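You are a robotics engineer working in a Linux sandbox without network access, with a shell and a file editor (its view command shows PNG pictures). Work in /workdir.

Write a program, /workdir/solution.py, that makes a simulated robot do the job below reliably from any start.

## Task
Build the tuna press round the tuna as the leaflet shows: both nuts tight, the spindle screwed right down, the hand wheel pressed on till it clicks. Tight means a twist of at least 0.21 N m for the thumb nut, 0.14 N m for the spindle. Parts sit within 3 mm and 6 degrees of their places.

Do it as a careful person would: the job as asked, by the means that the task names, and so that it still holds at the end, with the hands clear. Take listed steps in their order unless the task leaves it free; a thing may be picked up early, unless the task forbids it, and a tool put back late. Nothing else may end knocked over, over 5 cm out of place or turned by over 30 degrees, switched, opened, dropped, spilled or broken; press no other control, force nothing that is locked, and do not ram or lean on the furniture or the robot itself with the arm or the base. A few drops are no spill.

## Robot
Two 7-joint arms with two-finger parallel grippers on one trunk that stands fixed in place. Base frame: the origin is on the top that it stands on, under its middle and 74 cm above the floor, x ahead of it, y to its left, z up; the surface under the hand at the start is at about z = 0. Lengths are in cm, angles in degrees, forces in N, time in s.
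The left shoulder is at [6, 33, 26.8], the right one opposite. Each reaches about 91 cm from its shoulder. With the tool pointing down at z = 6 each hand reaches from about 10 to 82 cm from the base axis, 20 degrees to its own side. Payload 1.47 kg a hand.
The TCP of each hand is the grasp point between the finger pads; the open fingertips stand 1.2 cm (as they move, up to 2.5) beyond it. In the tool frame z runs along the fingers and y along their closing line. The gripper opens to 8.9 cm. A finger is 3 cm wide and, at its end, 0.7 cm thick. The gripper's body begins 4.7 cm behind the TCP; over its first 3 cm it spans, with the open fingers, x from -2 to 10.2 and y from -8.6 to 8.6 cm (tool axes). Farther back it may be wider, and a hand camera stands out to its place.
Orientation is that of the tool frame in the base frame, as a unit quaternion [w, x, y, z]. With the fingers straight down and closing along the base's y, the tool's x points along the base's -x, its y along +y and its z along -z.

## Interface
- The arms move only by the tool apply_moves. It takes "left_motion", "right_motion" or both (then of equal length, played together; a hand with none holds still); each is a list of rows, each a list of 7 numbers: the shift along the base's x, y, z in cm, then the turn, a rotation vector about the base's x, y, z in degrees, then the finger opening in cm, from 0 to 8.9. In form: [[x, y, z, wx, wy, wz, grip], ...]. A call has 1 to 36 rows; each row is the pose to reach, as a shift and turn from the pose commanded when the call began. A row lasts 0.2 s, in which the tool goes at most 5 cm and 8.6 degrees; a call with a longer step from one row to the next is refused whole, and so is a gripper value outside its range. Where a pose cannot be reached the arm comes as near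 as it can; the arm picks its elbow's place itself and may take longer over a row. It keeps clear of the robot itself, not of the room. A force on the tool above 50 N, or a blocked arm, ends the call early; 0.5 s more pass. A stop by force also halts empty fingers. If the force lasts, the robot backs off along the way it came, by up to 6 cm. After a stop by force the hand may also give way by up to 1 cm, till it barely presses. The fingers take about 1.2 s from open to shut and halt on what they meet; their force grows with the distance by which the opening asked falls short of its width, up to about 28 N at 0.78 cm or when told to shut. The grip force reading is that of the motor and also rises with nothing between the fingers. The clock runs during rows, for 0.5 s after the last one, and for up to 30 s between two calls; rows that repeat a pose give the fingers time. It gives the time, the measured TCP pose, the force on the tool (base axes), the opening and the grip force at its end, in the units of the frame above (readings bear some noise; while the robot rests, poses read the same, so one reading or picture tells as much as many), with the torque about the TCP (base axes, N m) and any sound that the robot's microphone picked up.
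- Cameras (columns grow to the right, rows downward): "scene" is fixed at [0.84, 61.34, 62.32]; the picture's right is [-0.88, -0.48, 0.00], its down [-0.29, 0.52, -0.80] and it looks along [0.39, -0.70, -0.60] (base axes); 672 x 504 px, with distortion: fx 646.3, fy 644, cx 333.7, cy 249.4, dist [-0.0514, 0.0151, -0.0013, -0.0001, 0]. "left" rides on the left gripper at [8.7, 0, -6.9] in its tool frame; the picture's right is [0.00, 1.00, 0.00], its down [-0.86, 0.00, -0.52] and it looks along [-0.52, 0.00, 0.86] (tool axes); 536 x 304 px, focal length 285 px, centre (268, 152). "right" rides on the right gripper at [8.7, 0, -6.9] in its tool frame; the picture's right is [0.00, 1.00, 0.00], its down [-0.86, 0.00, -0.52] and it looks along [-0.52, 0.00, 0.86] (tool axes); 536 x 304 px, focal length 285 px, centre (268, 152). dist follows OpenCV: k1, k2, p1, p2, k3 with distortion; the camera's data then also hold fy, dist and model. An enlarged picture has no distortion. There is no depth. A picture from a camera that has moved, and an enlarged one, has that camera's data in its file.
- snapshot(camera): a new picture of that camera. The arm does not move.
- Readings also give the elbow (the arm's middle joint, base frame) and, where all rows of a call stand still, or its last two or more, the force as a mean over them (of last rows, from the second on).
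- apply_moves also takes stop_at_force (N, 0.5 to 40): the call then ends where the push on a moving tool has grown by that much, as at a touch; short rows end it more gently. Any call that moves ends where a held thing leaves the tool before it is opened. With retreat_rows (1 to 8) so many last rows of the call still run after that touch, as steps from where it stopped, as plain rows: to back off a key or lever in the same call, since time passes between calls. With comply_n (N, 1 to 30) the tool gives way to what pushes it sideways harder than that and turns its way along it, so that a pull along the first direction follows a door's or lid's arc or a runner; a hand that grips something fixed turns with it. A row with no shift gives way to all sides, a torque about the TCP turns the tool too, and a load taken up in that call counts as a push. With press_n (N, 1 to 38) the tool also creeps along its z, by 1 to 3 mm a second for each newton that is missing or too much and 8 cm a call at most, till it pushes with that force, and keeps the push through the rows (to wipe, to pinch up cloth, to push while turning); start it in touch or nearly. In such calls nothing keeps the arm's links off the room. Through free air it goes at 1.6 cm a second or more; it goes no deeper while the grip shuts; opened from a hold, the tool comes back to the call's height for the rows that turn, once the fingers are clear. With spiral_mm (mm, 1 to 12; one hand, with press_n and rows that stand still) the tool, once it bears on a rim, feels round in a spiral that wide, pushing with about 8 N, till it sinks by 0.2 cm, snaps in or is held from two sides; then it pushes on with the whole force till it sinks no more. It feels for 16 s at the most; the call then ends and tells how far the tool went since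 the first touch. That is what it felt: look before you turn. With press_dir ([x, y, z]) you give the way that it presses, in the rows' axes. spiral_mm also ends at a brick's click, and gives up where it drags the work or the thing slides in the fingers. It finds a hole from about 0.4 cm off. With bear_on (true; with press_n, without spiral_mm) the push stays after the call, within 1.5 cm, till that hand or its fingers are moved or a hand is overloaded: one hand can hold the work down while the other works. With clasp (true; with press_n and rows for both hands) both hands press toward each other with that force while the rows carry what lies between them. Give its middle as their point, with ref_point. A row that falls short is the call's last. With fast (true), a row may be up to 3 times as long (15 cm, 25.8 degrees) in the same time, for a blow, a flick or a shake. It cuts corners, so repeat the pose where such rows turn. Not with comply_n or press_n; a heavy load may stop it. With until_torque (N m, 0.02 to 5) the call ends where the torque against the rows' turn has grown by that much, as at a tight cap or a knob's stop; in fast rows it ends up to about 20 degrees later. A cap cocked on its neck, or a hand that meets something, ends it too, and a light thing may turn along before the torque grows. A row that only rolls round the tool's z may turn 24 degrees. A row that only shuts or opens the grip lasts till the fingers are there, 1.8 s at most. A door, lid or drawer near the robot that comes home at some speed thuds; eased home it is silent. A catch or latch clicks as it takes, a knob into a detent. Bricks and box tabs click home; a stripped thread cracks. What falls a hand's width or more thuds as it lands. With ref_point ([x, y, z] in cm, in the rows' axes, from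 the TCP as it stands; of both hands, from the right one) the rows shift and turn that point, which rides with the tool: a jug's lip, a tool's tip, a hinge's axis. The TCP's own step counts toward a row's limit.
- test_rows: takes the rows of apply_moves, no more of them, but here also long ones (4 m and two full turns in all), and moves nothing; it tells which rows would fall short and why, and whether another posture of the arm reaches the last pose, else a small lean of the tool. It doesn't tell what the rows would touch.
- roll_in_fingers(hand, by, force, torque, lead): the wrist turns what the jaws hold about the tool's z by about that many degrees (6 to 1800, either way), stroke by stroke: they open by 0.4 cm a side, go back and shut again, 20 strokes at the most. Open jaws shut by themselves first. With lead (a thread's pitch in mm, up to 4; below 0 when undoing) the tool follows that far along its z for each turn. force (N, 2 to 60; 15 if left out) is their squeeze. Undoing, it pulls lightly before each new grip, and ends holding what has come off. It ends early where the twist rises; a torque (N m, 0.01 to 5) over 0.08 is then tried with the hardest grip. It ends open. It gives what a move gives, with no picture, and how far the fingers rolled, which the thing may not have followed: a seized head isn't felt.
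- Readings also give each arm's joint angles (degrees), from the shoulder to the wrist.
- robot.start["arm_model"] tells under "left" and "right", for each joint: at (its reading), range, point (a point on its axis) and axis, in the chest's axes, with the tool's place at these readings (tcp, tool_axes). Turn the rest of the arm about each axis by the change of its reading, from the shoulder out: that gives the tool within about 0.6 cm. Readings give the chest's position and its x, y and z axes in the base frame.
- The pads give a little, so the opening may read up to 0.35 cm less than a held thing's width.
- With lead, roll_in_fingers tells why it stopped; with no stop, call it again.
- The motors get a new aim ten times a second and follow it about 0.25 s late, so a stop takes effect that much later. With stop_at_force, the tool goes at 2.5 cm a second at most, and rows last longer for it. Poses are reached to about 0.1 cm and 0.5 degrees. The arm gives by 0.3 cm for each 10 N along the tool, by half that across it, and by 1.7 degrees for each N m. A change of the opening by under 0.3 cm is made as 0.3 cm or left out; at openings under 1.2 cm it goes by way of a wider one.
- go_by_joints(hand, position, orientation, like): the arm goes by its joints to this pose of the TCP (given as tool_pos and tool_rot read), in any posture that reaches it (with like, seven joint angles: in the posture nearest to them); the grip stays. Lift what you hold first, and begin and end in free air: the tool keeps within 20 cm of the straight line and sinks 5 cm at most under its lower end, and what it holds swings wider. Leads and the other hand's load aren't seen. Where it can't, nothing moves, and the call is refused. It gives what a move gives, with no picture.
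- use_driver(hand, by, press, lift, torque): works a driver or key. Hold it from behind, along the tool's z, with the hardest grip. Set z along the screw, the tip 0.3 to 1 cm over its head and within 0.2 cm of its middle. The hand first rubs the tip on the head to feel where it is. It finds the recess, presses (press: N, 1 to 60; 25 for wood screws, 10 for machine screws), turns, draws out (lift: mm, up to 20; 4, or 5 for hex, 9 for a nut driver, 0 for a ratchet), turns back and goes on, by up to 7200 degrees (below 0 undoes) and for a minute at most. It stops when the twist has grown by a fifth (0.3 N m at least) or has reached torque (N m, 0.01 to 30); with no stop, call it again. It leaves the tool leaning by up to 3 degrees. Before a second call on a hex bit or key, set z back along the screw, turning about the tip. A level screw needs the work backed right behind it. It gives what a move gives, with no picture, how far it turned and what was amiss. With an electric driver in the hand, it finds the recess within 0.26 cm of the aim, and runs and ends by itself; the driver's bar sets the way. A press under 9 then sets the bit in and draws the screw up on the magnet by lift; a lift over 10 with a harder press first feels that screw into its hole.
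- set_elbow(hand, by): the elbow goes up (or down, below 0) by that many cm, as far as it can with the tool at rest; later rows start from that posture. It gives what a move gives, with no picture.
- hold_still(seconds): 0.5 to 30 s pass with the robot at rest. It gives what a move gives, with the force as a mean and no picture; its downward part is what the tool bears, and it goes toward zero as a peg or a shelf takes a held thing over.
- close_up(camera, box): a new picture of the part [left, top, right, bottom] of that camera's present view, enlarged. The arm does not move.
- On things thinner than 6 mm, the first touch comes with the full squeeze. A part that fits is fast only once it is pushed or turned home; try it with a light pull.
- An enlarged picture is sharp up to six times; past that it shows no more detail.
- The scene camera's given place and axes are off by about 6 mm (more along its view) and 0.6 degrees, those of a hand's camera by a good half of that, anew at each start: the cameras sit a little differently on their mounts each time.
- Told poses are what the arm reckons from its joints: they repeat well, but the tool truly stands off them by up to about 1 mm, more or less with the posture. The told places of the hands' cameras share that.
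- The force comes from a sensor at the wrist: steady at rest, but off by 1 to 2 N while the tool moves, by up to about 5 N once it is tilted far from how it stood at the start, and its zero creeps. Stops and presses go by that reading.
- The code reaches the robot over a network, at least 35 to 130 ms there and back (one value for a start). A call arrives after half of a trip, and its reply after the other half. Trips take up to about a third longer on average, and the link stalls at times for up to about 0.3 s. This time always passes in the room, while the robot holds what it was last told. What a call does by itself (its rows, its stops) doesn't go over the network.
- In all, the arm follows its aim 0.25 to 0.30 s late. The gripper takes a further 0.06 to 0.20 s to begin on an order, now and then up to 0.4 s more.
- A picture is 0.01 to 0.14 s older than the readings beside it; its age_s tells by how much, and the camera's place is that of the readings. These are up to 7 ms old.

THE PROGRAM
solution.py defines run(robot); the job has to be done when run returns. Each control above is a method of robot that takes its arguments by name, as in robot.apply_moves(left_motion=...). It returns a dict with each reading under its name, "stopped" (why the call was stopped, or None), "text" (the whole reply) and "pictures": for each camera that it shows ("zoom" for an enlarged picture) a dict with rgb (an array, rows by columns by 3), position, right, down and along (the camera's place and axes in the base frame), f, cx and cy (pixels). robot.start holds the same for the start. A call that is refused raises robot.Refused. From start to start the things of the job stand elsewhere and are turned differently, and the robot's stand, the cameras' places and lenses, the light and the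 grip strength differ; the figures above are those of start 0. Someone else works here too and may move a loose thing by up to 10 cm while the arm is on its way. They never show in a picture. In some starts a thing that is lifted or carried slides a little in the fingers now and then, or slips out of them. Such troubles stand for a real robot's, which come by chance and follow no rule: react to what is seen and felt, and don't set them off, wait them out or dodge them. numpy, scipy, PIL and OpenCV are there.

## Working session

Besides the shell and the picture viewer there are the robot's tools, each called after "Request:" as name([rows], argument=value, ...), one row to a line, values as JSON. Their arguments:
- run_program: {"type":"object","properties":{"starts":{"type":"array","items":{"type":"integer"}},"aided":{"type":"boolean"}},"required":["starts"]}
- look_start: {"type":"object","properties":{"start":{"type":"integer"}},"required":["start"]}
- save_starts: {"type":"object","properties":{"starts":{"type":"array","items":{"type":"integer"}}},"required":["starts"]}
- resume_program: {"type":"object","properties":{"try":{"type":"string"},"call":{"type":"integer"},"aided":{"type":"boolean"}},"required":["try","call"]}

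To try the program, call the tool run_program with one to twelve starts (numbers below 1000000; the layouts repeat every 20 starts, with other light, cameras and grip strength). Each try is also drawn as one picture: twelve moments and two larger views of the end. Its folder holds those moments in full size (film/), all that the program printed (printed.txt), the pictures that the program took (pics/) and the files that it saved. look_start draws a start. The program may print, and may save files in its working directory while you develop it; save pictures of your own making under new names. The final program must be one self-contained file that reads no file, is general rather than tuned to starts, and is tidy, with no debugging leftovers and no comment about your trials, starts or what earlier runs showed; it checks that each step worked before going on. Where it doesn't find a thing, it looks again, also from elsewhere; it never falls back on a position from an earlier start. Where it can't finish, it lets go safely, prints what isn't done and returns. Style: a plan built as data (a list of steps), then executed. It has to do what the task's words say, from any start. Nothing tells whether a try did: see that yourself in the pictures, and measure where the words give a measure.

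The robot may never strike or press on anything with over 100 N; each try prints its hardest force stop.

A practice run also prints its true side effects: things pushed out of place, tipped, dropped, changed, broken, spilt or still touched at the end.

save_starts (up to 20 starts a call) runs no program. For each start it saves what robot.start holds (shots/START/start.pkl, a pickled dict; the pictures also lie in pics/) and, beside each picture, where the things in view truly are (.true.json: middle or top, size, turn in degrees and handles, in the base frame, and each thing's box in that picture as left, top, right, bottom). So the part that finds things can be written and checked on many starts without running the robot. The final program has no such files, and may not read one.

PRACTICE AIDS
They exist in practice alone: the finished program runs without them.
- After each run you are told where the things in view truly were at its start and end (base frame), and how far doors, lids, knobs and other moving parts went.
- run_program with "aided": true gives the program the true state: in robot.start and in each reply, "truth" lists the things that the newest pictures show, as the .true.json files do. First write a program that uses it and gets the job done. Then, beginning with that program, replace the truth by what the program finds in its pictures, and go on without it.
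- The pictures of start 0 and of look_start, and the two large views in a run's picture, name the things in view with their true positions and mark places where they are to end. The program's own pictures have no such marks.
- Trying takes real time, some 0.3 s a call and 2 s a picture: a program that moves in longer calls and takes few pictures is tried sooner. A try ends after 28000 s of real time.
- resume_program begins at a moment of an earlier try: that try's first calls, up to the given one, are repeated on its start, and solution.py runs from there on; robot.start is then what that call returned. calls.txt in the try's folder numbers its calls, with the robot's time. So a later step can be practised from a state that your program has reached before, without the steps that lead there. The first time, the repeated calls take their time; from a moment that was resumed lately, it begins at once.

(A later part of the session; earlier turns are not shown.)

```bash
cd /workdir && ls && wc -l src/* && cat src/a_geom.py src/b_parts.py
```

```text
__pycache__
dev
pics
runs
shots
solution.py
src
start0
  219 src/a_geom.py
   74 src/b_parts.py
  234 src/c_vision.py
  191 src/d_arm.py
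  159 src/e_bench.py
  175 src/f_grips.py
  533 src/g_job.py
 1585 total
"""Builds the tuna press round the tuna, in the order of the leaflet.

Lengths are in cm, angles in degrees, forces in N. Parts are found in the pictures of the hand
cameras by matching the outlines of simple solid models; the same models keep the hands clear.
"""
from contextlib import suppress
from dataclasses import dataclass, field, replace
from functools import cached_property, lru_cache
from itertools import product

import cv2
import numpy as np
from scipy.optimize import least_squares
from scipy.spatial.transform import Rotation

UP = np.array([0.0, 0.0, 1.0])


class Trouble(Exception):
    """A step did not work out as it should."""


class Hopeless(Trouble):
    """Trying again would not help."""


# ---------------------------------------------------------------------------- geometry

def unit(v):
    v = np.asarray(v, float)
    return v / np.maximum(np.linalg.norm(v, axis=-1, keepdims=True), 1e-9)


def heading(yaw):
    return np.array([np.cos(np.radians(yaw)), np.sin(np.radians(yaw)), 0.0])


def bearing(v):
    return np.degrees(np.arctan2(v[1], v[0]))


def wrap(angle):
    return (angle + 180.0) % 360.0 - 180.0


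def turn(rotvec):
    return Rotation.from_rotvec(np.asarray(rotvec, float), degrees=True).as_matrix()


def rotvec(matrix):
    return Rotation.from_matrix(matrix).as_rotvec(degrees=True)


def angle_between(a, b):
    return np.degrees(np.arccos(np.clip(unit(a) @ unit(b), -1.0, 1.0)))


def swing(a, b):
    """The smallest rotation that takes direction a to direction b."""
    return turn(unit(np.cross(a, b)) * angle_between(a, b))


def pointing_down(yaw, tilt=0.0):
    """Tool axes with the camera's side toward yaw; a positive tilt lifts that side."""
    x = heading(yaw)
    return np.column_stack([x, np.cross(-UP, x), -UP]) @ turn([0.0, tilt, 0.0])


@dataclass(frozen=True)
class Pose:
    pos: np.ndarray
    rot: np.ndarray = field(default_factory=lambda: np.eye(3))

    def to_world(self, points):
        return np.asarray(points, float) @ self.rot.T + self.pos

    def to_local(self, points):
        return (np.asarray(points, float) - self.pos) @ self.rot

    def __matmul__(self, other):
        return Pose(self.to_world(other.pos), self.rot @ other.rot)

    def inverse(self):
        return Pose(-self.pos @ self.rot, self.rot.T)

    def shifted(self, by):
        return Pose(self.pos + by, self.rot)

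    @property
    def axis(self):
        return self.rot[:, 2]

    @property
    def yaw(self):
        return bearing(self.rot[:, 0])

    @property
    def lean(self):
        return angle_between(self.axis, UP)


def at(x, y, z, yaw=0.0):
    return Pose(np.array([x, y, z], float), turn(yaw * UP))


@dataclass(frozen=True)
class Tube:
    """A cylinder along z. It may have a bore, chamfers at its top and a wavy outside."""
    outer: float
    z0: float
    z1: float
    inner: float = 0.0
    bevel: float = 0.0
    flare: float = 0.0
    x: float = 0.0
    y: float = 0.0
    lobes: int = 0
    wave: float = 0.0
    weight: float = 1.0

    def distance(self, p):
        r, z = np.hypot(p[..., 0] - self.x, p[..., 1] - self.y), p[..., 2]
        across = r - self.outer + 2 * self.wave + np.maximum(z - self.z1 + self.bevel, 0) * (self.bevel > 0) * (z < self.z1)
        if self.inner:
            across = np.maximum(across, self.inner - r + np.clip(z - self.z1 + self.flare, 0, self.flare))
        along = np.maximum(self.z0 - z, z - self.z1)
        outside = np.hypot(np.maximum(across, 0), np.maximum(along, 0))
        return outside + np.minimum(np.maximum(across, along), 0)

    def rim(self, radius, z, wave=0.0):
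        a = np.linspace(0, 2 * np.pi, int(np.clip(20 * radius, 16, 72)), endpoint=False)
        out = np.column_stack([np.cos(a), np.sin(a), 0 * a])
        r = radius - wave + wave * np.cos(self.lobes * a)
        slope = -wave * self.lobes * np.sin(self.lobes * a)
        tangent = unit(r[:, None] * np.column_stack([-out[:, 1], out[:, 0], 0 * a]) + slope[:, None] * out)
        return r[:, None] * out + [self.x, self.y, z], tangent

    def edges(self, eye):
        """Points, tangents and weight of each edge that may show from eye."""
        rims = {(self.outer, self.z0, self.wave), (self.outer, self.z1 - self.bevel, self.wave),
                (self.outer - self.bevel, self.z1, self.wave)}
        if self.inner:
            rims |= {(self.inner, self.z0, 0), (self.inner, self.z1 - self.flare, 0), (self.inner + self.flare, self.z1, 0)}
        middle = (self.z0 + self.z1) / 2
        for radius, z, wave in sorted(rims):
            near = (z > self.z0) == (eye[2] > middle)
            yield *self.rim(radius, z, wave), self.weight * (1.0 if near else 0.3)
        toward = eye[:2] - [self.x, self.y]
        if np.hypot(*toward) > 1.5 * self.outer and not self.lobes:
            z = spread(self.z0, self.z1, max(0.25, (self.z1 - self.z0) / 20))
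            for side in (-1, 1):
                a = bearing(toward) + side * np.degrees(np.arccos(self.outer / np.hypot(*toward)))
                foot = self.outer * heading(a) + [self.x, self.y, 0]
                yield foot + z[:, None] * UP, np.tile(UP, (len(z), 1)), self.weight * 0.5

    def skin(self, step):
        """Points on the surface, about step apart."""
        rings = [(r, z) for z in (self.z0, self.z1) for r in spread(self.inner, self.outer - self.wave, step)]
        rings += [(self.outer - self.wave, z) for z in spread(self.z0, self.z1, step)]
        angles = [np.linspace(0, 2 * np.pi, int(6 + 6 * r / step), endpoint=False) for r, _ in rings]
        return np.vstack([np.column_stack([self.x + r * np.cos(a), self.y + r * np.sin(a), z + 0 * a])
                          for (r, z), a in zip(rings, angles)])


@dataclass(frozen=True)
class Polished(Tube):
    """A shiny cylinder. It shows by its stripes: flutes and reflections along it, or a thread round it."""
    threaded: bool = False

    def stripes(self, eye):
        angles = np.radians(bearing(eye) + spread(-50, 50, 17 / self.outer))
        z, a = np.stack(np.meshgrid(spread(self.z0 + 0.15, self.z1 - 0.15, 0.3), angles)).reshape(2, -1)
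        out = np.column_stack([np.cos(a), np.sin(a), 0 * a])
        yield self.outer * out + z[:, None] * UP, np.cross(UP, out) if self.threaded else UP + 0 * out, 0.7 + 0.7 * self.threaded


@dataclass(frozen=True)
class Box:
    low: tuple
    high: tuple
    weight: float = 1.0

    def distance(self, p):
        x, y, z = (np.maximum(self.low[k] - p[..., k], p[..., k] - self.high[k]) for k in range(3))
        outside = np.sqrt(np.maximum(x, 0) ** 2 + np.maximum(y, 0) ** 2 + np.maximum(z, 0) ** 2)
        return outside + np.minimum(np.maximum(np.maximum(x, y), z), 0)

    def edges(self, eye):
        (x0, y0, z0), (x1, y1, z1) = self.low, self.high
        for z in (z0, z1):
            near = (2 * z - z0 - z1) * (2 * eye[2] - z0 - z1) > 0
            corners = np.array([[x0, y0, z], [x1, y0, z], [x1, y1, z], [x0, y1, z]])
            for a, b in zip(corners, np.roll(corners, 1, axis=0)):
                s = spread(0, 1, 0.6 / np.linalg.norm(b - a))[:, None]
                yield a + s * (b - a), unit(b - a) + 0 * s, self.weight * (1.0 if near else 0.3)

    def skin(self, step):
        faces = []
        for k in range(3):
            ticks = [spread(a, b, step) for a, b in zip(self.low, self.high)]
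            ticks[k] = [self.low[k], self.high[k]]
            faces.append(np.stack(np.meshgrid(*ticks), -1).reshape(-1, 3))
        return np.vstack(faces)


def spread(a, b, step):
    """The middles of equal pieces of a..b that are about step long."""
    n = max(1, round((b - a) / step))
    return a + (b - a) * (np.arange(n) + 0.5) / n


def distance(solids, points):
    return np.min([solid.distance(points) for solid in solids], axis=0)


def in_sight(solids, points, eye, reach):
    """Which of the points the solids do not hide from eye, within reach of them."""
    rays = points[:, None] + np.arange(0.1, reach, 0.2)[:, None] * unit(eye - points)[:, None]
    return distance(solids, rays).min(1) > -0.015


# ---------------------------------------------------------------------------- the parts

@dataclass(frozen=True)
class Part:
    """A kind of part. Its frame has its origin under its foot and z along its axis."""
    name: str
    solids: tuple
    paint: str
    width: float = 0.0      # between the fingers
    tips: float = 0.0       # height of the fingertips when it is taken from above
    waist: float = 0.0      # height at which it is taken from the side
    squeeze: float = 1.2    # by how much the opening asked falls short of the width
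    clear: float = 0.3      # the least score that counts as seeing it
    repeat: float = 0.0     # the turn after which it looks the same again; 0 if it is round
    side: float = 90.0      # its lean when it lies on its side
    mark: "Part" = None     # what shows only when it is upside down

    @cached_property
    def height(self):
        return max(s.z1 if isinstance(s, Tube) else s.high[2] for s in self.solids)

    @cached_property
    def radius(self):
        return max(s.outer if isinstance(s, Tube) else s.high[1] for s in self.solids)

    @cached_property
    def middle(self):
        return self.height / 2 * UP

    @cached_property
    def skin(self):
        return np.vstack([s.skin(np.clip(self.radius / 3, 0.3, 1.2)) for s in self.solids])

    @cached_property
    def span(self):
        return np.linalg.norm(np.ptp(self.skin, axis=0))


DISH = Part("drip dish", (Tube(5.15, 0.3, 1.78, inner=4.9), Tube(4.9, 0, 0.4, weight=0.2), Tube(0.78, 0.4, 2.0, bevel=0.1)),
            "metal", width=1.6, tips=0.7)
BLOCK = Part("drain block", (Tube(2.63, 0, 2.1, bevel=0.15),), "blue", width=5.3, tips=0.7, waist=1.05,
             mark=Part("socket", (Tube(1.06, 0, 0.01), Tube(0.86, 0.2, 0.21)), "any"))
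TUNA = Part("tuna", (Tube(2.45, 0, 3.0),), "flesh", width=5.0, tips=0.6, waist=1.5, squeeze=0.7, clear=0.2)
SLEEVE = Part("sleeve", (Tube(3.05, 0, 6.35, inner=2.75),), "metal", width=6.1, tips=3.4, waist=3.8)
PLUNGER = Part("plunger", (Tube(2.63, 0, 0.75), Tube(0.9, 0.75, 3.4)), "white", width=1.8, tips=1.8, waist=0.4, side=123)
SPACER = Part("spacer", (Tube(1.0, 0, 9.3, inner=0.47, flare=0.18),), "black", width=2.0, tips=6.5, waist=6.5)
BUSHES = tuple(Tube(0.85, 1.2, 1.22, inner=0.45, x=x, weight=2) for x in (-8, 8))
BRIDGE = Part("bridge", (Box((-9.5, -1.6, 0), (9.5, 1.6, 1.2)), Tube(1.3, 1.2, 1.8, inner=0.63, flare=0.17), *BUSHES),
              "metal", width=3.2, tips=0.2, repeat=180)
BOSS = Part("boss", (Tube(0.9, 0, 0.5, inner=0.6),), "any", clear=0.34)
NUT = Part("thumb nut", (Tube(1.46, 0.5, 1.5, inner=0.45), *BOSS.solids), "brass", width=3.0, tips=0.5, waist=1.0, mark=BOSS)
SPINDLE = Part("spindle", (Polished(0.6, 0, 2.1, threaded=True), Polished(1.47, 2.1, 3.65), Polished(0.5, 3.65, 4.8, bevel=0.12)),
               "metal", width=3.0, tips=2.4, waist=2.9, clear=0.25)
WHEEL = Part("hand wheel", (Tube(2.85, 0, 1.3, lobes=8, wave=0.21), Tube(1.8, 1.3, 1.7, bevel=0.3, weight=0.4)),
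             "red", width=5.7, tips=0.3, waist=0.7, repeat=45, mark=Part("socket", (Tube(0.52, 0, 0.01),), "any"))

# The fixed things, in the frame of the press: its origin is on the table under the middle of the
# ring, x points away from the robot and the rods stand on y.
BOARD_TOP, PLINTH_TOP, ROD_TOP, ROD_OFFSET = 1.2, 4.2, 15.8, 8.0
TABLE = Box((-100, -100, -5), (100, 100, 0))
BOARD = Box((-10, -40, 0), (20, 40, BOARD_TOP))
PLINTH = Box((-6.49, -10.47, BOARD_TOP), (6.49, 10.47, PLINTH_TOP - 0.14), weight=0.5)
RING = Part("brass ring", (Tube(5.88, 0, 0.55, inner=5.32, flare=0.2),), "brass")
RODS = tuple(Tube(0.39, PLINTH_TOP, ROD_TOP, bevel=0.09, y=y, weight=0.5) for y in (-ROD_OFFSET, ROD_OFFSET))
PRESS = Part("press", (replace(RING.solids[0], z0=PLINTH_TOP, z1=PLINTH_TOP + RING.height), PLINTH, *RODS), "metal")
CUP = Tube(1.2, BOARD_TOP, 2.8, inner=0.7, x=9, y=-17)
PINS = tuple(Tube(0.35, BOARD_TOP, 2.4, x=9, y=y) for y in (-25, -31))
BRIDGE_REST_TOP = 2.4
BRIDGE_RESTS = tuple(Box((14, y - 0.6, BOARD_TOP), (19, y + 0.6, BRIDGE_REST_TOP)) for y in (-30, -21))
WALLS = (Box((-100, -70, 0), (100, -60, 150)), Box((42, -100, 0), (50, 100, 150)))
LEAFLET = Part("leaflet", (Box((0, -21, -0.4), (29.7, 21, 0)),), "any")
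LEAFLET_STAND = Pose(np.array([22.4, 0.0, 0.3]), turn([0, -63, 0]))
```

```bash
cd /workdir && cat src/g_job.py
```

```text
# ---------------------------------------------------------------------------- the plan

@dataclass(frozen=True)
class Step:
    """Builds in one part. Heights are those of its foot, in the frame of the press."""
    part: Part
    meets: float            # where it may first touch
    rests: float            # where it comes to rest by its own weight
    y: float = 0.0
    over: Part = None       # the part with which it is lined up, if not the press itself
    soft: bool = False      # it may touch the tuna
    home: float = 0.0       # where it ends, if it is screwed or pressed on from there
    lead: float = 0.0       # mm a turn
    torque: float = 0.0     # N m, with a margin over what counts as tight


PLAN = [
    Step(DISH, meets=4.75, rests=PLINTH_TOP),
    Step(BLOCK, meets=6.2, rests=4.6, over=DISH),
    Step(TUNA, meets=6.7, rests=6.7, over=BLOCK, soft=True),
    Step(SLEEVE, meets=9.7, rests=4.6, over=BLOCK, soft=True),
    Step(PLUNGER, meets=10.95, rests=9.7, over=SLEEVE, soft=True),
    Step(SPACER, meets=ROD_TOP, rests=PLINTH_TOP, y=ROD_OFFSET),
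    Step(SPACER, meets=ROD_TOP, rests=PLINTH_TOP, y=-ROD_OFFSET),
    Step(BRIDGE, meets=ROD_TOP, rests=13.5),
    Step(NUT, meets=ROD_TOP, rests=15.45, y=ROD_OFFSET, home=14.7, lead=1.25, torque=0.3),
    Step(NUT, meets=ROD_TOP, rests=15.45, y=-ROD_OFFSET, home=14.7, lead=1.25, torque=0.3),
    Step(SPINDLE, meets=15.3, rests=14.75, over=BRIDGE, home=13.2, lead=4.0, torque=0.2),
    Step(WHEEL, meets=18.0, rests=17.6, over=SPINDLE, home=16.75),
]

# Parts that are easy to tell come first, so that nothing else is looked for where they are.
SEARCH_ORDER = (BRIDGE, DISH, BLOCK, TUNA, SLEEVE, PLUNGER, WHEEL, NUT, SPACER, SPINDLE)
SURVEY_ROWS = (42, 29, 16, 3, -10, -23, -36)
ATTEMPTS = 24       # for one step, counting each search, each grip and each recovery
# Where to try next when a part lands on a rim: along the fingers' pads, where it is less sure, and across.
SEARCH_OFFSETS = ((0.13, 0), (-0.13, 0), (0, 0.13), (0, -0.13), (0.26, 0.05), (-0.26, -0.05), (0.15, -0.17), (-0.15, 0.17),
                  (0.15, 0.2), (-0.15, -0.2), (0.39, 0), (-0.39, 0), (0.52, 0), (-0.52, 0), (0.65, 0), (-0.65, 0))


# ---------------------------------------------------------------------------- doing it

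def overhead(place, height):
    """The tool's pose that has the camera at that height over the place, looking nearly down."""
    rot = pointing_down(-90, 21)
    return Pose(place * [1, 1, 0] + height * UP - rot @ CAMERA.pos, rot)


class Job:
    def __init__(self, robot):
        self.robot = robot
        self.left, self.right = self.arms = [Arm(robot, side) for side in ("left", "right")]
        self.bench = self.planner = None
        self.grip = None        # the one in use
        self.taken_at = None    # the tool's pose as it took its load
        self.done = []          # steps

    # ------------------------------------------------------------------------ getting about

    def travel(self, arm, goal):
        """Takes the hand to the goal from above, no higher over the things than it has to."""
        def raised(pose, floor):
            """The pose with all of the hand above the floor, as far as the arm reaches, and its joints."""
            for by in np.arange(max(floor - pose.to_world(shape)[:, 2].min(), 0), -0.1, -2.5):
                joints = arm.posture(pose.shifted(by * UP))
                if joints is not None:
                    return pose.shifted(by * UP), joints
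            return pose, arm.posture(pose)

        def room(joints):
            points = arm.chain(joints)[0].to_world(shape[::3])
            return min(self.bench.clearance(points, arm.load, posts=False).min(), points[:, 2].min() - 9, self.bench.elbow_room(arm, joints) + 2)

        if arm.posture(goal) is None:
            raise Refused(f"the {arm.side} hand does not reach {goal.pos.round(1)}")
        shape = arm.shape()
        for floor in (12.5, 15, 17.5, 20, 23, 26, 30, 35):
            (start, first), (end, last) = raised(arm.aim, floor), raised(goal, floor)
            first = arm.joints if first is None else first
            least = min(room(first), room(last), 1.3) - 0.1
            if least > 0.3 and all(room(joints) > least for joints in np.linspace(first, last, 4 + int(np.abs(last - first).max() / 2.5))):
                if start.pos[2] > arm.aim.pos[2] + 0.1:
                    arm.go(start, step=2.5)
                arm.swing_to(end)
                if end.pos[2] > goal.pos[2] + 0.01:
                    arm.go(goal, step=2.5)
                return
        raise Refused(f"the {arm.side} hand finds no free way")

    def park(self, arm):
        if not arm.parked:
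            place = self.bench.press.to_world([15, -43, 44]) if arm is self.right else np.array([36.0, 40, 36])
            self.travel(arm, Pose(place, pointing_down(0)))
            arm.parked = True

    def bring(self, arm, goal):
        self.park(self.right if arm is self.left else self.left)
        self.travel(arm, goal)

    # ------------------------------------------------------------------------ finding things

    def find_press(self):
        self.right.swing_to(Pose(np.array([44.0, -42, 36]), pointing_down(0)))
        for x, y in ((34, -12), (34, 12), (46, -4), (28, -4)):
            self.left.swing_to(overhead(np.array([x, y, 0.0]), 44))
            view = self.left.view([0, 0, *FRAME])
            places = grid([x, y + 8], 26, 0.25) + (PLINTH_TOP + RING.height / 2) * UP
            ring = places[np.argmax(pooled([view.scan(RING, np.eye(3), places, 0.25)]))]
            poses = [at(*ring[:2], 0, yaw) for yaw in range(-45, 46, 3)]
            score, press = best_match([view], PRESS, poses, grid([0, 0], 0.5, 0.25), 0.2)
            note('press', score, press.pos, press.yaw)
            if score > PRESS.clear:
                self.bench = Bench(press, self.arms)
                self.planner = Planner(self.bench, self.arms)
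                return
        raise Trouble("the press is not to be seen")

    def calibrate(self, arm):
        """Looks at the press from all round to learn how the camera sits and where the press is."""
        press, views = self.bench.press, []
        one, other = arm.yaws
        for y, z, yaw in ((8, 22, one), (0, 24, one), (0, 9, one), (0, 9, other), (0, 24, other), (-8, 22, other)):
            self.bring(arm, press @ Pose(np.array([0.0, y, z]), pointing_down(yaw)))
            views.append(arm.view_of(press.to_world(PRESS.skin), 1.0))

        def pose_of(x):
            for view in views:
                view.correct(x[3:])
            return press @ at(x[0], x[1], 0, x[2])

        x = fit(views, PRESS, pose_of, 9, reaches=np.geomspace(1.8, 0.1, 20), prior=0.5)
        arm.press, arm.mount = pose_of(x), x[3:]
        marble = np.median(sample(views[1].smooth, views[1].project(grid(press.pos, 3.5, 0.1) + PLINTH_TOP * UP)), axis=0)
        arm.tint = marble / marble.mean()
        note('calib', arm.side, x, arm.press.pos, arm.press.yaw, score_at(views, PRESS, arm.press))
        if score_at(views, PRESS, arm.press) < PRESS.clear:
            raise Trouble(f"the {arm.side} camera does not make out the press")

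    def survey(self, rows, x=8):
        """Pictures from high over the board, one for each y of the press's frame."""
        views = []
        for y in rows:
            arm = self.left if y > -4 else self.right
            place = overhead(self.bench.press.to_world([x, y, 0]), 44)
            if arm.grip < WIDE_OPEN:
                arm.go(grip=WIDE_OPEN)
            with suppress(Refused):
                self.bring(arm, place)
                views.append(arm.view([86, 0, 450, 206]))
        return views

    def take_stock(self):
        self.find_press()
        self.calibrate(self.left)
        self.bench.press = self.left.press
        views = self.survey(SURVEY_ROWS[:4])
        self.calibrate(self.right)
        views += self.survey(SURVEY_ROWS[4:])
        self.bench.place_leaflet(views)
        self.bench.things = [Thing(part) for part in SEARCH_ORDER for step in PLAN if step.part is part]
        self.bench.update(views)

    def search(self, thing):
        """Looks all over the bench again, and from elsewhere too if the thing does not show."""
        views = []
        for x, least in ((8, 0.85), (-3, 0.6), (19, 0.4)):
            views += self.survey(SURVEY_ROWS, x)
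            self.bench.update(views, least)
            if thing.pose:
                return
            thing.fallen = True
        raise Hopeless(f"the {thing.part.name} is not to be seen")

    def look_at(self, arm, thing, reach=1.2):
        """The thing's pose by a close look at where it is thought to be, or None if it is not there."""
        part, pose = thing.part, thing.pose
        view = arm.view_of(pose.to_world(part.skin), reach + 0.5)
        view.screens += self.bench.screens(thing)
        view.by_colour = 0.5
        lying, leaning = TOPPLED < pose.lean < 150, LEANING < pose.lean <= TOPPLED

        def moved(pose, shift, by):
            middle, rot = pose.to_world(part.middle), turn(by)
            return Pose(middle + shift + rot @ (pose.pos - middle), rot @ pose.rot)

        spins = np.arange(-24, 25, 4) if lying or part is WHEEL else np.arange(-4, 5, 1) if part is BRIDGE else [0]
        poses = [moved(pose, 0, spin * UP) for spin in spins]
        if leaning:
            poses = [moved(pose, 0, [a, b, 0]) for a, b in product((-8, -4, 0, 4, 8), repeat=2)]
        elif lying:
            poses += [moved(pose, 0, 180 * UP) for pose in poses if part is not SPACER and part is not SLEEVE]
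        elif part.mark:
            upright, flipped = sorted((poses, [moved(pose, 0, [180, 0, 0]) for pose in poses]), key=lambda poses: poses[0].lean)
            over = best_match([view], part, flipped, grid([0, 0], reach, 0.1), 0.1)[1]
            marked = best_match([view], part.mark, [over], grid([0, 0], 0.1, 0.05), 0.05)[0]
            note('mark', marked)
            poses = flipped if marked > part.mark.clear else upright
        score, pose = best_match([view], part, poses, grid([0, 0], reach, 0.1), 0.05 if lying and part is SPINDLE else 0.1)

        def pose_of(x):
            return moved(pose, [x[0], x[1], 0], 10 * x[2:] * [leaning, leaning, lying or part.repeat > 0])

        if score > part.clear:
            pose = pose_of(fit([view], part, pose_of, 5))
        note('look', part.name, score, pose.to_world(part.middle), pose.lean, bearing(pose.axis) if pose.lean > 5 else pose.yaw, view=view, show=(part, pose))
        return pose if score > part.clear else None

    def look_in_hand(self, arm):
        """Looks whether the held part has slid in the fingers, and allows for it."""
        part, expected = arm.load.part, arm.pose @ arm.held
        view = arm.view_of(expected.to_world(part.skin), 0.8)
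        view.by_colour = 0.0
        from_above = angle_between(view.camera.pos - expected.to_world(part.middle), UP) < 20
        slides = np.arange(-0.5, 1.1, 0.04)[:, None] * (arm.pose.axis if from_above else -UP)
        score, pose = best_match([view], part, [expected], slides, 0.06)
        note('in hand', part.name, score, score_at([view], part, expected), pose.pos - expected.pos, view=view, show=(part, pose))
        if score > max(0.25, 1.15 * score_at([view], part, expected)):
            arm.held = arm.pose.inverse() @ pose

    # ------------------------------------------------------------------------ handling

    def fetch(self, thing, grip):
        """Takes the thing with that grip. False if a close look shows that it needs another."""
        part, arm, hold, expected = thing.part, grip.arm, grip.hold, thing.pose
        self.grip = grip
        self.planner.failed.append(grip)
        take = expected @ hold.tool
        rise = expected.to_world(part.skin)[:, 2].max() + 3 - take.to_world(hand_skin(hold.width))[:, 2].min()
        note('fetch', part.name, arm.side, 'tilt', hold.tilt, 'width', hold.width, 'yaw', take.yaw, 'to', self.bench.press.to_local(grip.spot))
        arm.go(grip=hold.width + hold.margin)
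        self.bring(arm, take.shifted(rise * take.axis / take.axis[2]))
        seen = self.look_at(arm, thing)
        if seen is None:
            thing.doubt()
            self.planner.failed.pop()
            raise Trouble(f"the {part.name} is not where it was")
        thing.pose = seen
        take = thing.pose @ hold.tool
        if (angle_between(expected.axis, thing.pose.axis) > 30 or arm.posture(take) is None
                or self.planner.room(take, hold, hold.margin, thing, -take.axis) < 0.05):
            self.planner.failed.pop()
            return False
        arm.go(take.shifted((rise - 2) * take.axis / take.axis[2]))
        if not arm.feel_to(take, 0.4, 3):
            raise Trouble(f"the fingers meet something on their way to the {part.name}")
        arm.go(grip=hold.width - part.squeeze)
        arm.wait()
        note('gripped', arm.opening, arm.force, arm.pose.pos - take.pos)
        if not -0.8 < arm.opening - hold.width < 0.3:
            raise Trouble(f"the fingers did not get the {part.name}")
        self.planner.failed.pop()
        along = (arm.pose.inverse() @ thing.pose).pos * [1, 0, 1]
        thing.trail = [thing.middle, grip.spot]
        arm.load, arm.held, arm.width = thing, Pose(along + hold.tool.inverse().pos * [0, 1, 0], hold.tool.rot.T), hold.width
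        self.taken_at = arm.aim
        arm.go(arm.aim.shifted(2 * UP), step=0.7)
        return True

    def resting(self, grip):
        """The tool's pose with the held part resting on the grip's spot; the bridge lies along the rods."""
        arm, part = grip.arm, grip.arm.load.part
        pose = setting_down(part, arm.held, grip.turned, grip.spot)
        if part is BRIDGE:
            skew = wrap(2 * ((pose @ arm.held).yaw - arm.press.yaw - 90)) / 2
            pose = setting_down(part, arm.held, turn(-skew * UP) @ pose.rot, grip.spot)
        return pose

    def lower(self, grip, meets=0.0, soft=False):
        """Lowers the held part till it rests on the grip's spot, feeling its way in from meets cm higher."""
        arm, part = grip.arm, grip.arm.load.part
        self.bring(arm, self.resting(grip).shifted((meets + 2.5) * UP))
        arm.wait()
        free, pace, offsets, touches = arm.force, 0.06 if soft else 0.12, iter(SEARCH_OFFSETS), []
        if meets:
            self.look_in_hand(arm)
        goal = self.resting(grip)
        arm.move(goal.shifted((meets + 1.5) * UP), step=0.3, stop_at_force=2.5)
        arm.move(goal.shifted((meets + 1.0) * UP + (arm.aim.pos - arm.pose.pos) * [0.7, 0.7, 0]), step=2 * pace, stop_at_force=2.5)
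        note('  over', arm.pose.pos - goal.pos, rotvec(arm.pose.rot @ goal.rot.T))
        for _ in range(45):
            before = arm.pose.pos[2]
            arm.move(arm.aim.shifted(-min(before - goal.pos[2] + 0.15, 35 * pace) * UP), step=pace, stop_at_force=2.5)
            note('  lower', arm.pose.pos - goal.pos, arm.force - free, arm.stopped)
            if arm.pose.pos[2] - goal.pos[2] < 0.12:
                return
            if not arm.stopped:
                continue
            arm.move(arm.aim.shifted(-pace * UP), rest=3)
            push = arm.force - free
            sideways = push * [1, 1, 0]
            note('  push', arm.pose.pos - goal.pos, push, arm.torque)
            stuck = arm.pose.pos[2] > before - 0.03
            if np.linalg.norm(push) < 1.2 and not stuck:
                continue
            if meets and not touches:
                self.look_in_hand(arm)
                goal = self.resting(grip)
            gap = arm.pose.pos[2] - goal.pos[2]
            entered = gap < meets - 0.3
            on_bottom = entered and gap < 1.0 and sum(abs(gap - touch) < 0.06 for touch in touches) >= 3
            if (push[2] > 1.2 or stuck) and (gap < 0.2 or on_bottom or not meets):
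                return
            if entered or gap < min(touches, default=np.inf) - 0.04 and np.linalg.norm(sideways) > 0.7:
                arm.move(arm.aim.shifted(pace * UP + 0.015 * sideways + 0.03 * unit(sideways)))
            else:
                offset = next(offsets, None)
                if offset is None:
                    break
                arm.move(arm.aim.shifted(0.4 * UP))
                arm.move(goal.shifted((gap + 0.3) * UP + turn(goal.yaw * UP) @ [*offset, 0]), rest=1)
            touches.append(gap)
        raise Trouble(f"the {part.name} does not go down")

    def let_go(self, arm):
        arm.load = None
        arm.go(grip=arm.width + 1.0)

    def carry(self, thing, grip, meets, soft=False):
        """Takes the thing to the grip's spot and lets go of it there. False if it needs another grip."""
        if not self.fetch(thing, grip):
            return False
        self.lower(grip, meets, soft)
        rest = self.resting(grip) @ grip.arm.held
        thing.pose = Pose(grip.spot) if LEANING < rest.lean < 45 else rest
        self.let_go(grip.arm)
        return True

    def back_off(self, arm, thing):
        """Lifts the open hand clear of the thing."""
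        top = thing.pose.to_world(thing.part.skin)[:, 2].max()
        arm.go(arm.aim.shifted((top + 3 - arm.pose.to_world(arm.shape())[:, 2].min()) * UP), step=1.0)

    def put_back(self, arm):
        """Sets the held thing down where it was taken."""
        thing = arm.load
        if np.hypot(*(arm.aim.pos - self.taken_at.pos)[:2]) > 0.5:
            self.travel(arm, self.taken_at.shifted(3 * UP))
        arm.feel_to(self.taken_at, 0.12, 2.5)
        self.let_go(arm)
        self.back_off(arm, thing)

    def relocate(self, thing, grip):
        """Sets the thing down again, turned or in another place, so that it is easier to take."""
        in_holder = thing.part is SPINDLE and abs(grip.hold.tilt) > 30
        if self.carry(thing, grip, CUP.z1 - CUP.z0 if in_holder else 0.0):
            self.back_off(grip.arm, thing)

    def reach_round(self, arm, thing, yaw):
        """Brings the open fingers round a part that stands in the press; from above, unless they are there."""
        part = thing.part
        pose = Pose(thing.pose.to_world((part.tips + fingertips(part.width)) * UP), pointing_down(yaw))
        if np.linalg.norm(pose.pos - arm.aim.pos) > 1.5 or abs(wrap(yaw - arm.aim.yaw)) > 5:
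            arm.go(grip=part.width + 1.6)
            self.travel(arm, pose.shifted((part.height - part.tips + 1) * UP))
        if not arm.feel_to(pose, 0.2, 2.5):
            raise Trouble(f"the fingers meet the {part.name}")

    def centre(self, arm, thing, yaw):
        """Pushes a soft part to the middle by closing the fingers lightly on it."""
        self.reach_round(arm, thing, yaw)
        arm.go(grip=thing.part.width - 0.3)
        arm.go(grip=thing.part.width + 1.0)

    def screw(self, arm, step, thing):
        """Turns the part down its thread till it is tight."""
        self.reach_round(arm, thing, arm.aim.yaw)
        start, depth = arm.pose.pos[2], thing.pose.pos[2] - step.home + 0.3
        for _ in range(6):
            turns = min(2.0, 10 * (depth - start + arm.pose.pos[2]) / step.lead)
            if turns < 0.1:
                break
            reply = arm.read(self.robot.roll_in_fingers(hand=arm.side, by=float(360 * turns), force=15, torque=step.torque, lead=step.lead))
            arm.aim, arm.grip = arm.pose, arm.opening
            note('  roll', start - arm.pose.pos[2], reply['stopped'], [l[:150] for l in reply['text'].split('\n') if not l.startswith(('left', 'right', 'chest', 'time', 'stopped'))])
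            if "torque asked" in arm.stopped:
                return arm.go(grip=step.part.width + 1.0)
        raise Trouble(f"the {step.part.name} does not come tight")

    def press_on(self, arm, thing):
        """Presses on the middle of the thing with closed fingers, harder and harder till it clicks."""
        top = thing.pose.to_world(thing.part.height * UP)
        arm.go(grip=0)
        arm.go(Pose(top + (fingertips(0) + 0.6) * UP, arm.aim.rot), step=1.0)
        arm.move(arm.aim.shifted(-2 * UP), step=0.2, stop_at_force=3)
        for force in (8, 16, 24, 30, 34, 38):
            heard = arm.move(press_n=force, rest=8).get("heard")
            note('  press', force, arm.pose.pos, arm.force, heard, arm.stopped)
            if heard or arm.stopped:
                break
        arm.move(arm.aim.shifted(7 * UP), step=1.5, rest=2)
        arm.aim = arm.pose
        arm.go(grip=WIDE_OPEN)
        if not heard:
            raise Trouble("the hand wheel does not click")

    def seat_of(self, step):
        """Where the step's part is to rest, in the frame of the press. It follows the part under it only part of the way."""
        base = next((other.seat.pos for other in self.bench.things if other.part is step.over), [0, 0])
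        return np.array([0.6 * base[0], 0.6 * base[1] + step.y, step.rests])

    def build_in(self, step, thing, grip):
        if self.carry(thing, grip, step.meets - step.rests, step.soft):
            self.finish(grip.arm, step, thing)

    def finish(self, arm, step, thing):
        """Does what is left once the part rests on its seat, and checks the result."""
        if step.lead:
            self.screw(arm, step, thing)
        if step.part is TUNA:
            self.centre(arm, thing, arm.aim.yaw + (-90 if arm.aim.yaw > 0 else 90))
        self.back_off(arm, thing)
        if step.home and not step.lead:
            self.press_on(arm, thing)
        thing.pose = Pose(thing.pose.pos * [1, 1, 0] + (step.home or step.rests) * UP, thing.pose.rot)
        self.inspect(arm, thing)

    def inspect(self, arm, thing):
        """Checks by a close look, from several sides if need be, that the part sits where it should."""
        for yaw in (None, *arm.yaws):
            if yaw is not None:
                self.bring(arm, Pose(thing.pose.to_world((thing.part.height + 6) * UP), arm.press.rot @ pointing_down(yaw)))
            seen = self.look_at(arm, thing, 0.8)
            if seen and seen.lean < LEANING and np.linalg.norm(seen.pos - thing.pose.pos) < 0.35:
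                thing.pose, thing.seat = seen, arm.press.inverse() @ seen
                note('SEAT', thing.part.name, thing.seat.pos)
                return
        raise Trouble(f"the {thing.part.name} is not in its place")

    def find_on_press(self, arm, step, thing):
        """Looks from two sides for a part that was let go over its seat. True if it rests on that."""
        part, views = thing.part, []
        seat = Pose(arm.press.to_world(self.seat_of(step)), arm.press.rot @ turn(90 * UP))
        arm.go(grip=WIDE_OPEN)
        thing.pose = seat.shifted((step.meets - step.rests) * (part is not SPACER) * UP)
        for yaw in arm.yaws:
            self.bring(arm, Pose(thing.pose.to_world((part.height + 7) * UP), arm.press.rot @ pointing_down(yaw)))
            views.append(arm.view_of(seat.to_world(part.skin), 2.5))
            views[-1].screens += self.bench.screens(thing)
            views[-1].by_colour = 0.5
        heights = np.arange((step.home or step.rests) - step.rests, thing.pose.pos[2] - step.rests + 0.3, 0.12)
        shifts = (grid([0, 0], 1.5, 0.15) + heights[:, None, None] * UP).reshape(-1, 3)
        poses = [Pose(seat.pos, turn(spin * UP) @ seat.rot) for spin in range(0, 45 if part is WHEEL else 1, 5)]
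        score, pose = max((best_match(views, part, poses, chunk, 0.1) for chunk in np.array_split(shifts, len(heights))), key=lambda found: found[0])
        off = pose.pos - seat.pos
        note('on press', part.name, score, off, view=views[-1], show=(part, pose))
        thing.pose = pose if score > 1.2 * part.clear else None
        if thing.pose and np.hypot(*off[:2]) < (1.0 if part is TUNA else 0.35) and off[2] < 0.3:
            thing.pose = Pose(seat.pos + min(off[2], 0) * UP, pose.rot)
            return True
        return False

    # ------------------------------------------------------------------------ the steps

    def advance(self, step, thing):
        """Does the next thing that brings the part nearer to its seat."""
        if thing.pose is None:
            return self.search(thing)
        if thing.pose.lean < LEANING:
            grip = self.planner.for_building_in(thing, self.seat_of(step), step.lead > 0)
            if grip:
                return self.build_in(step, thing, grip)
        if thing.pose.lean > TOPPLED:
            grip = self.planner.for_turning(thing, thing) or self.planner.for_freeing(thing)
        else:
            grip = self.planner.for_shifting(thing)
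        if grip is None:
            thing.doubt()
            raise Trouble(f"neither hand gets at the {thing.part.name}")
        self.relocate(thing, grip)

    def recover(self, step, thing, trouble):
        """Frees the hand after trouble, and finishes the step if the part has come to rest on its seat."""
        grip, arm = self.grip, self.grip.arm
        if arm.load and not isinstance(trouble, Slipped):
            self.planner.failed.append(grip)
            return self.put_back(arm)
        if isinstance(trouble, Refused):
            return
        thing.fallen |= arm.load is not None
        thing.pose = arm.load = None
        arm.go(grip=max(arm.grip, grip.hold.width + 1))
        arm.move(arm.aim.shifted(-4 * arm.aim.axis), step=1.0)
        if np.hypot(*(arm.press.to_local(arm.pose.pos) - self.seat_of(step))[:2]) < 4:
            if self.find_on_press(arm, step, thing):
                if step.part is TUNA:
                    self.centre(arm, thing, arm.aim.yaw)
                self.finish(arm, step, thing)

    def carry_out(self, step):
        loose = [thing for thing in self.bench.things if thing.part is step.part and thing.seat is None]
        thing, trouble = min(loose, key=lambda thing: thing.pose.lean if thing.pose else 360), None
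        for _ in range(ATTEMPTS):
            try:
                if trouble and self.grip:
                    self.recover(step, thing, trouble)
                else:
                    self.advance(step, thing)
                self.grip = trouble = None
            except Hopeless:
                raise
            except Trouble as error:
                note('TROUBLE', error, loud=True)
                trouble = error
            if thing.seat:
                self.planner.failed.clear()
                return self.done.append(step)
        raise Trouble(f"the {step.part.name} could not be built in ({trouble or 'out of attempts'})")

    def withdraw(self):
        """Sets down what is still held and takes both hands away."""
        for arm in sorted(self.arms, key=lambda arm: arm.parked):
            try:
                if arm.load:
                    self.put_back(arm)
                if self.bench:
                    self.park(arm)
            except Trouble as trouble:
                print(f"The {arm.side} hand stays where it is: {trouble}.")



def run(robot):
    job = Job(robot)
    try:
        job.take_stock()
        for step in PLAN:
            job.carry_out(step)
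        print("The press is built.")
    except Trouble as trouble:
        print(f"Stopped because {trouble}. Not built in:", ", ".join(step.part.name for step in PLAN[len(job.done):]))
    job.withdraw()
```

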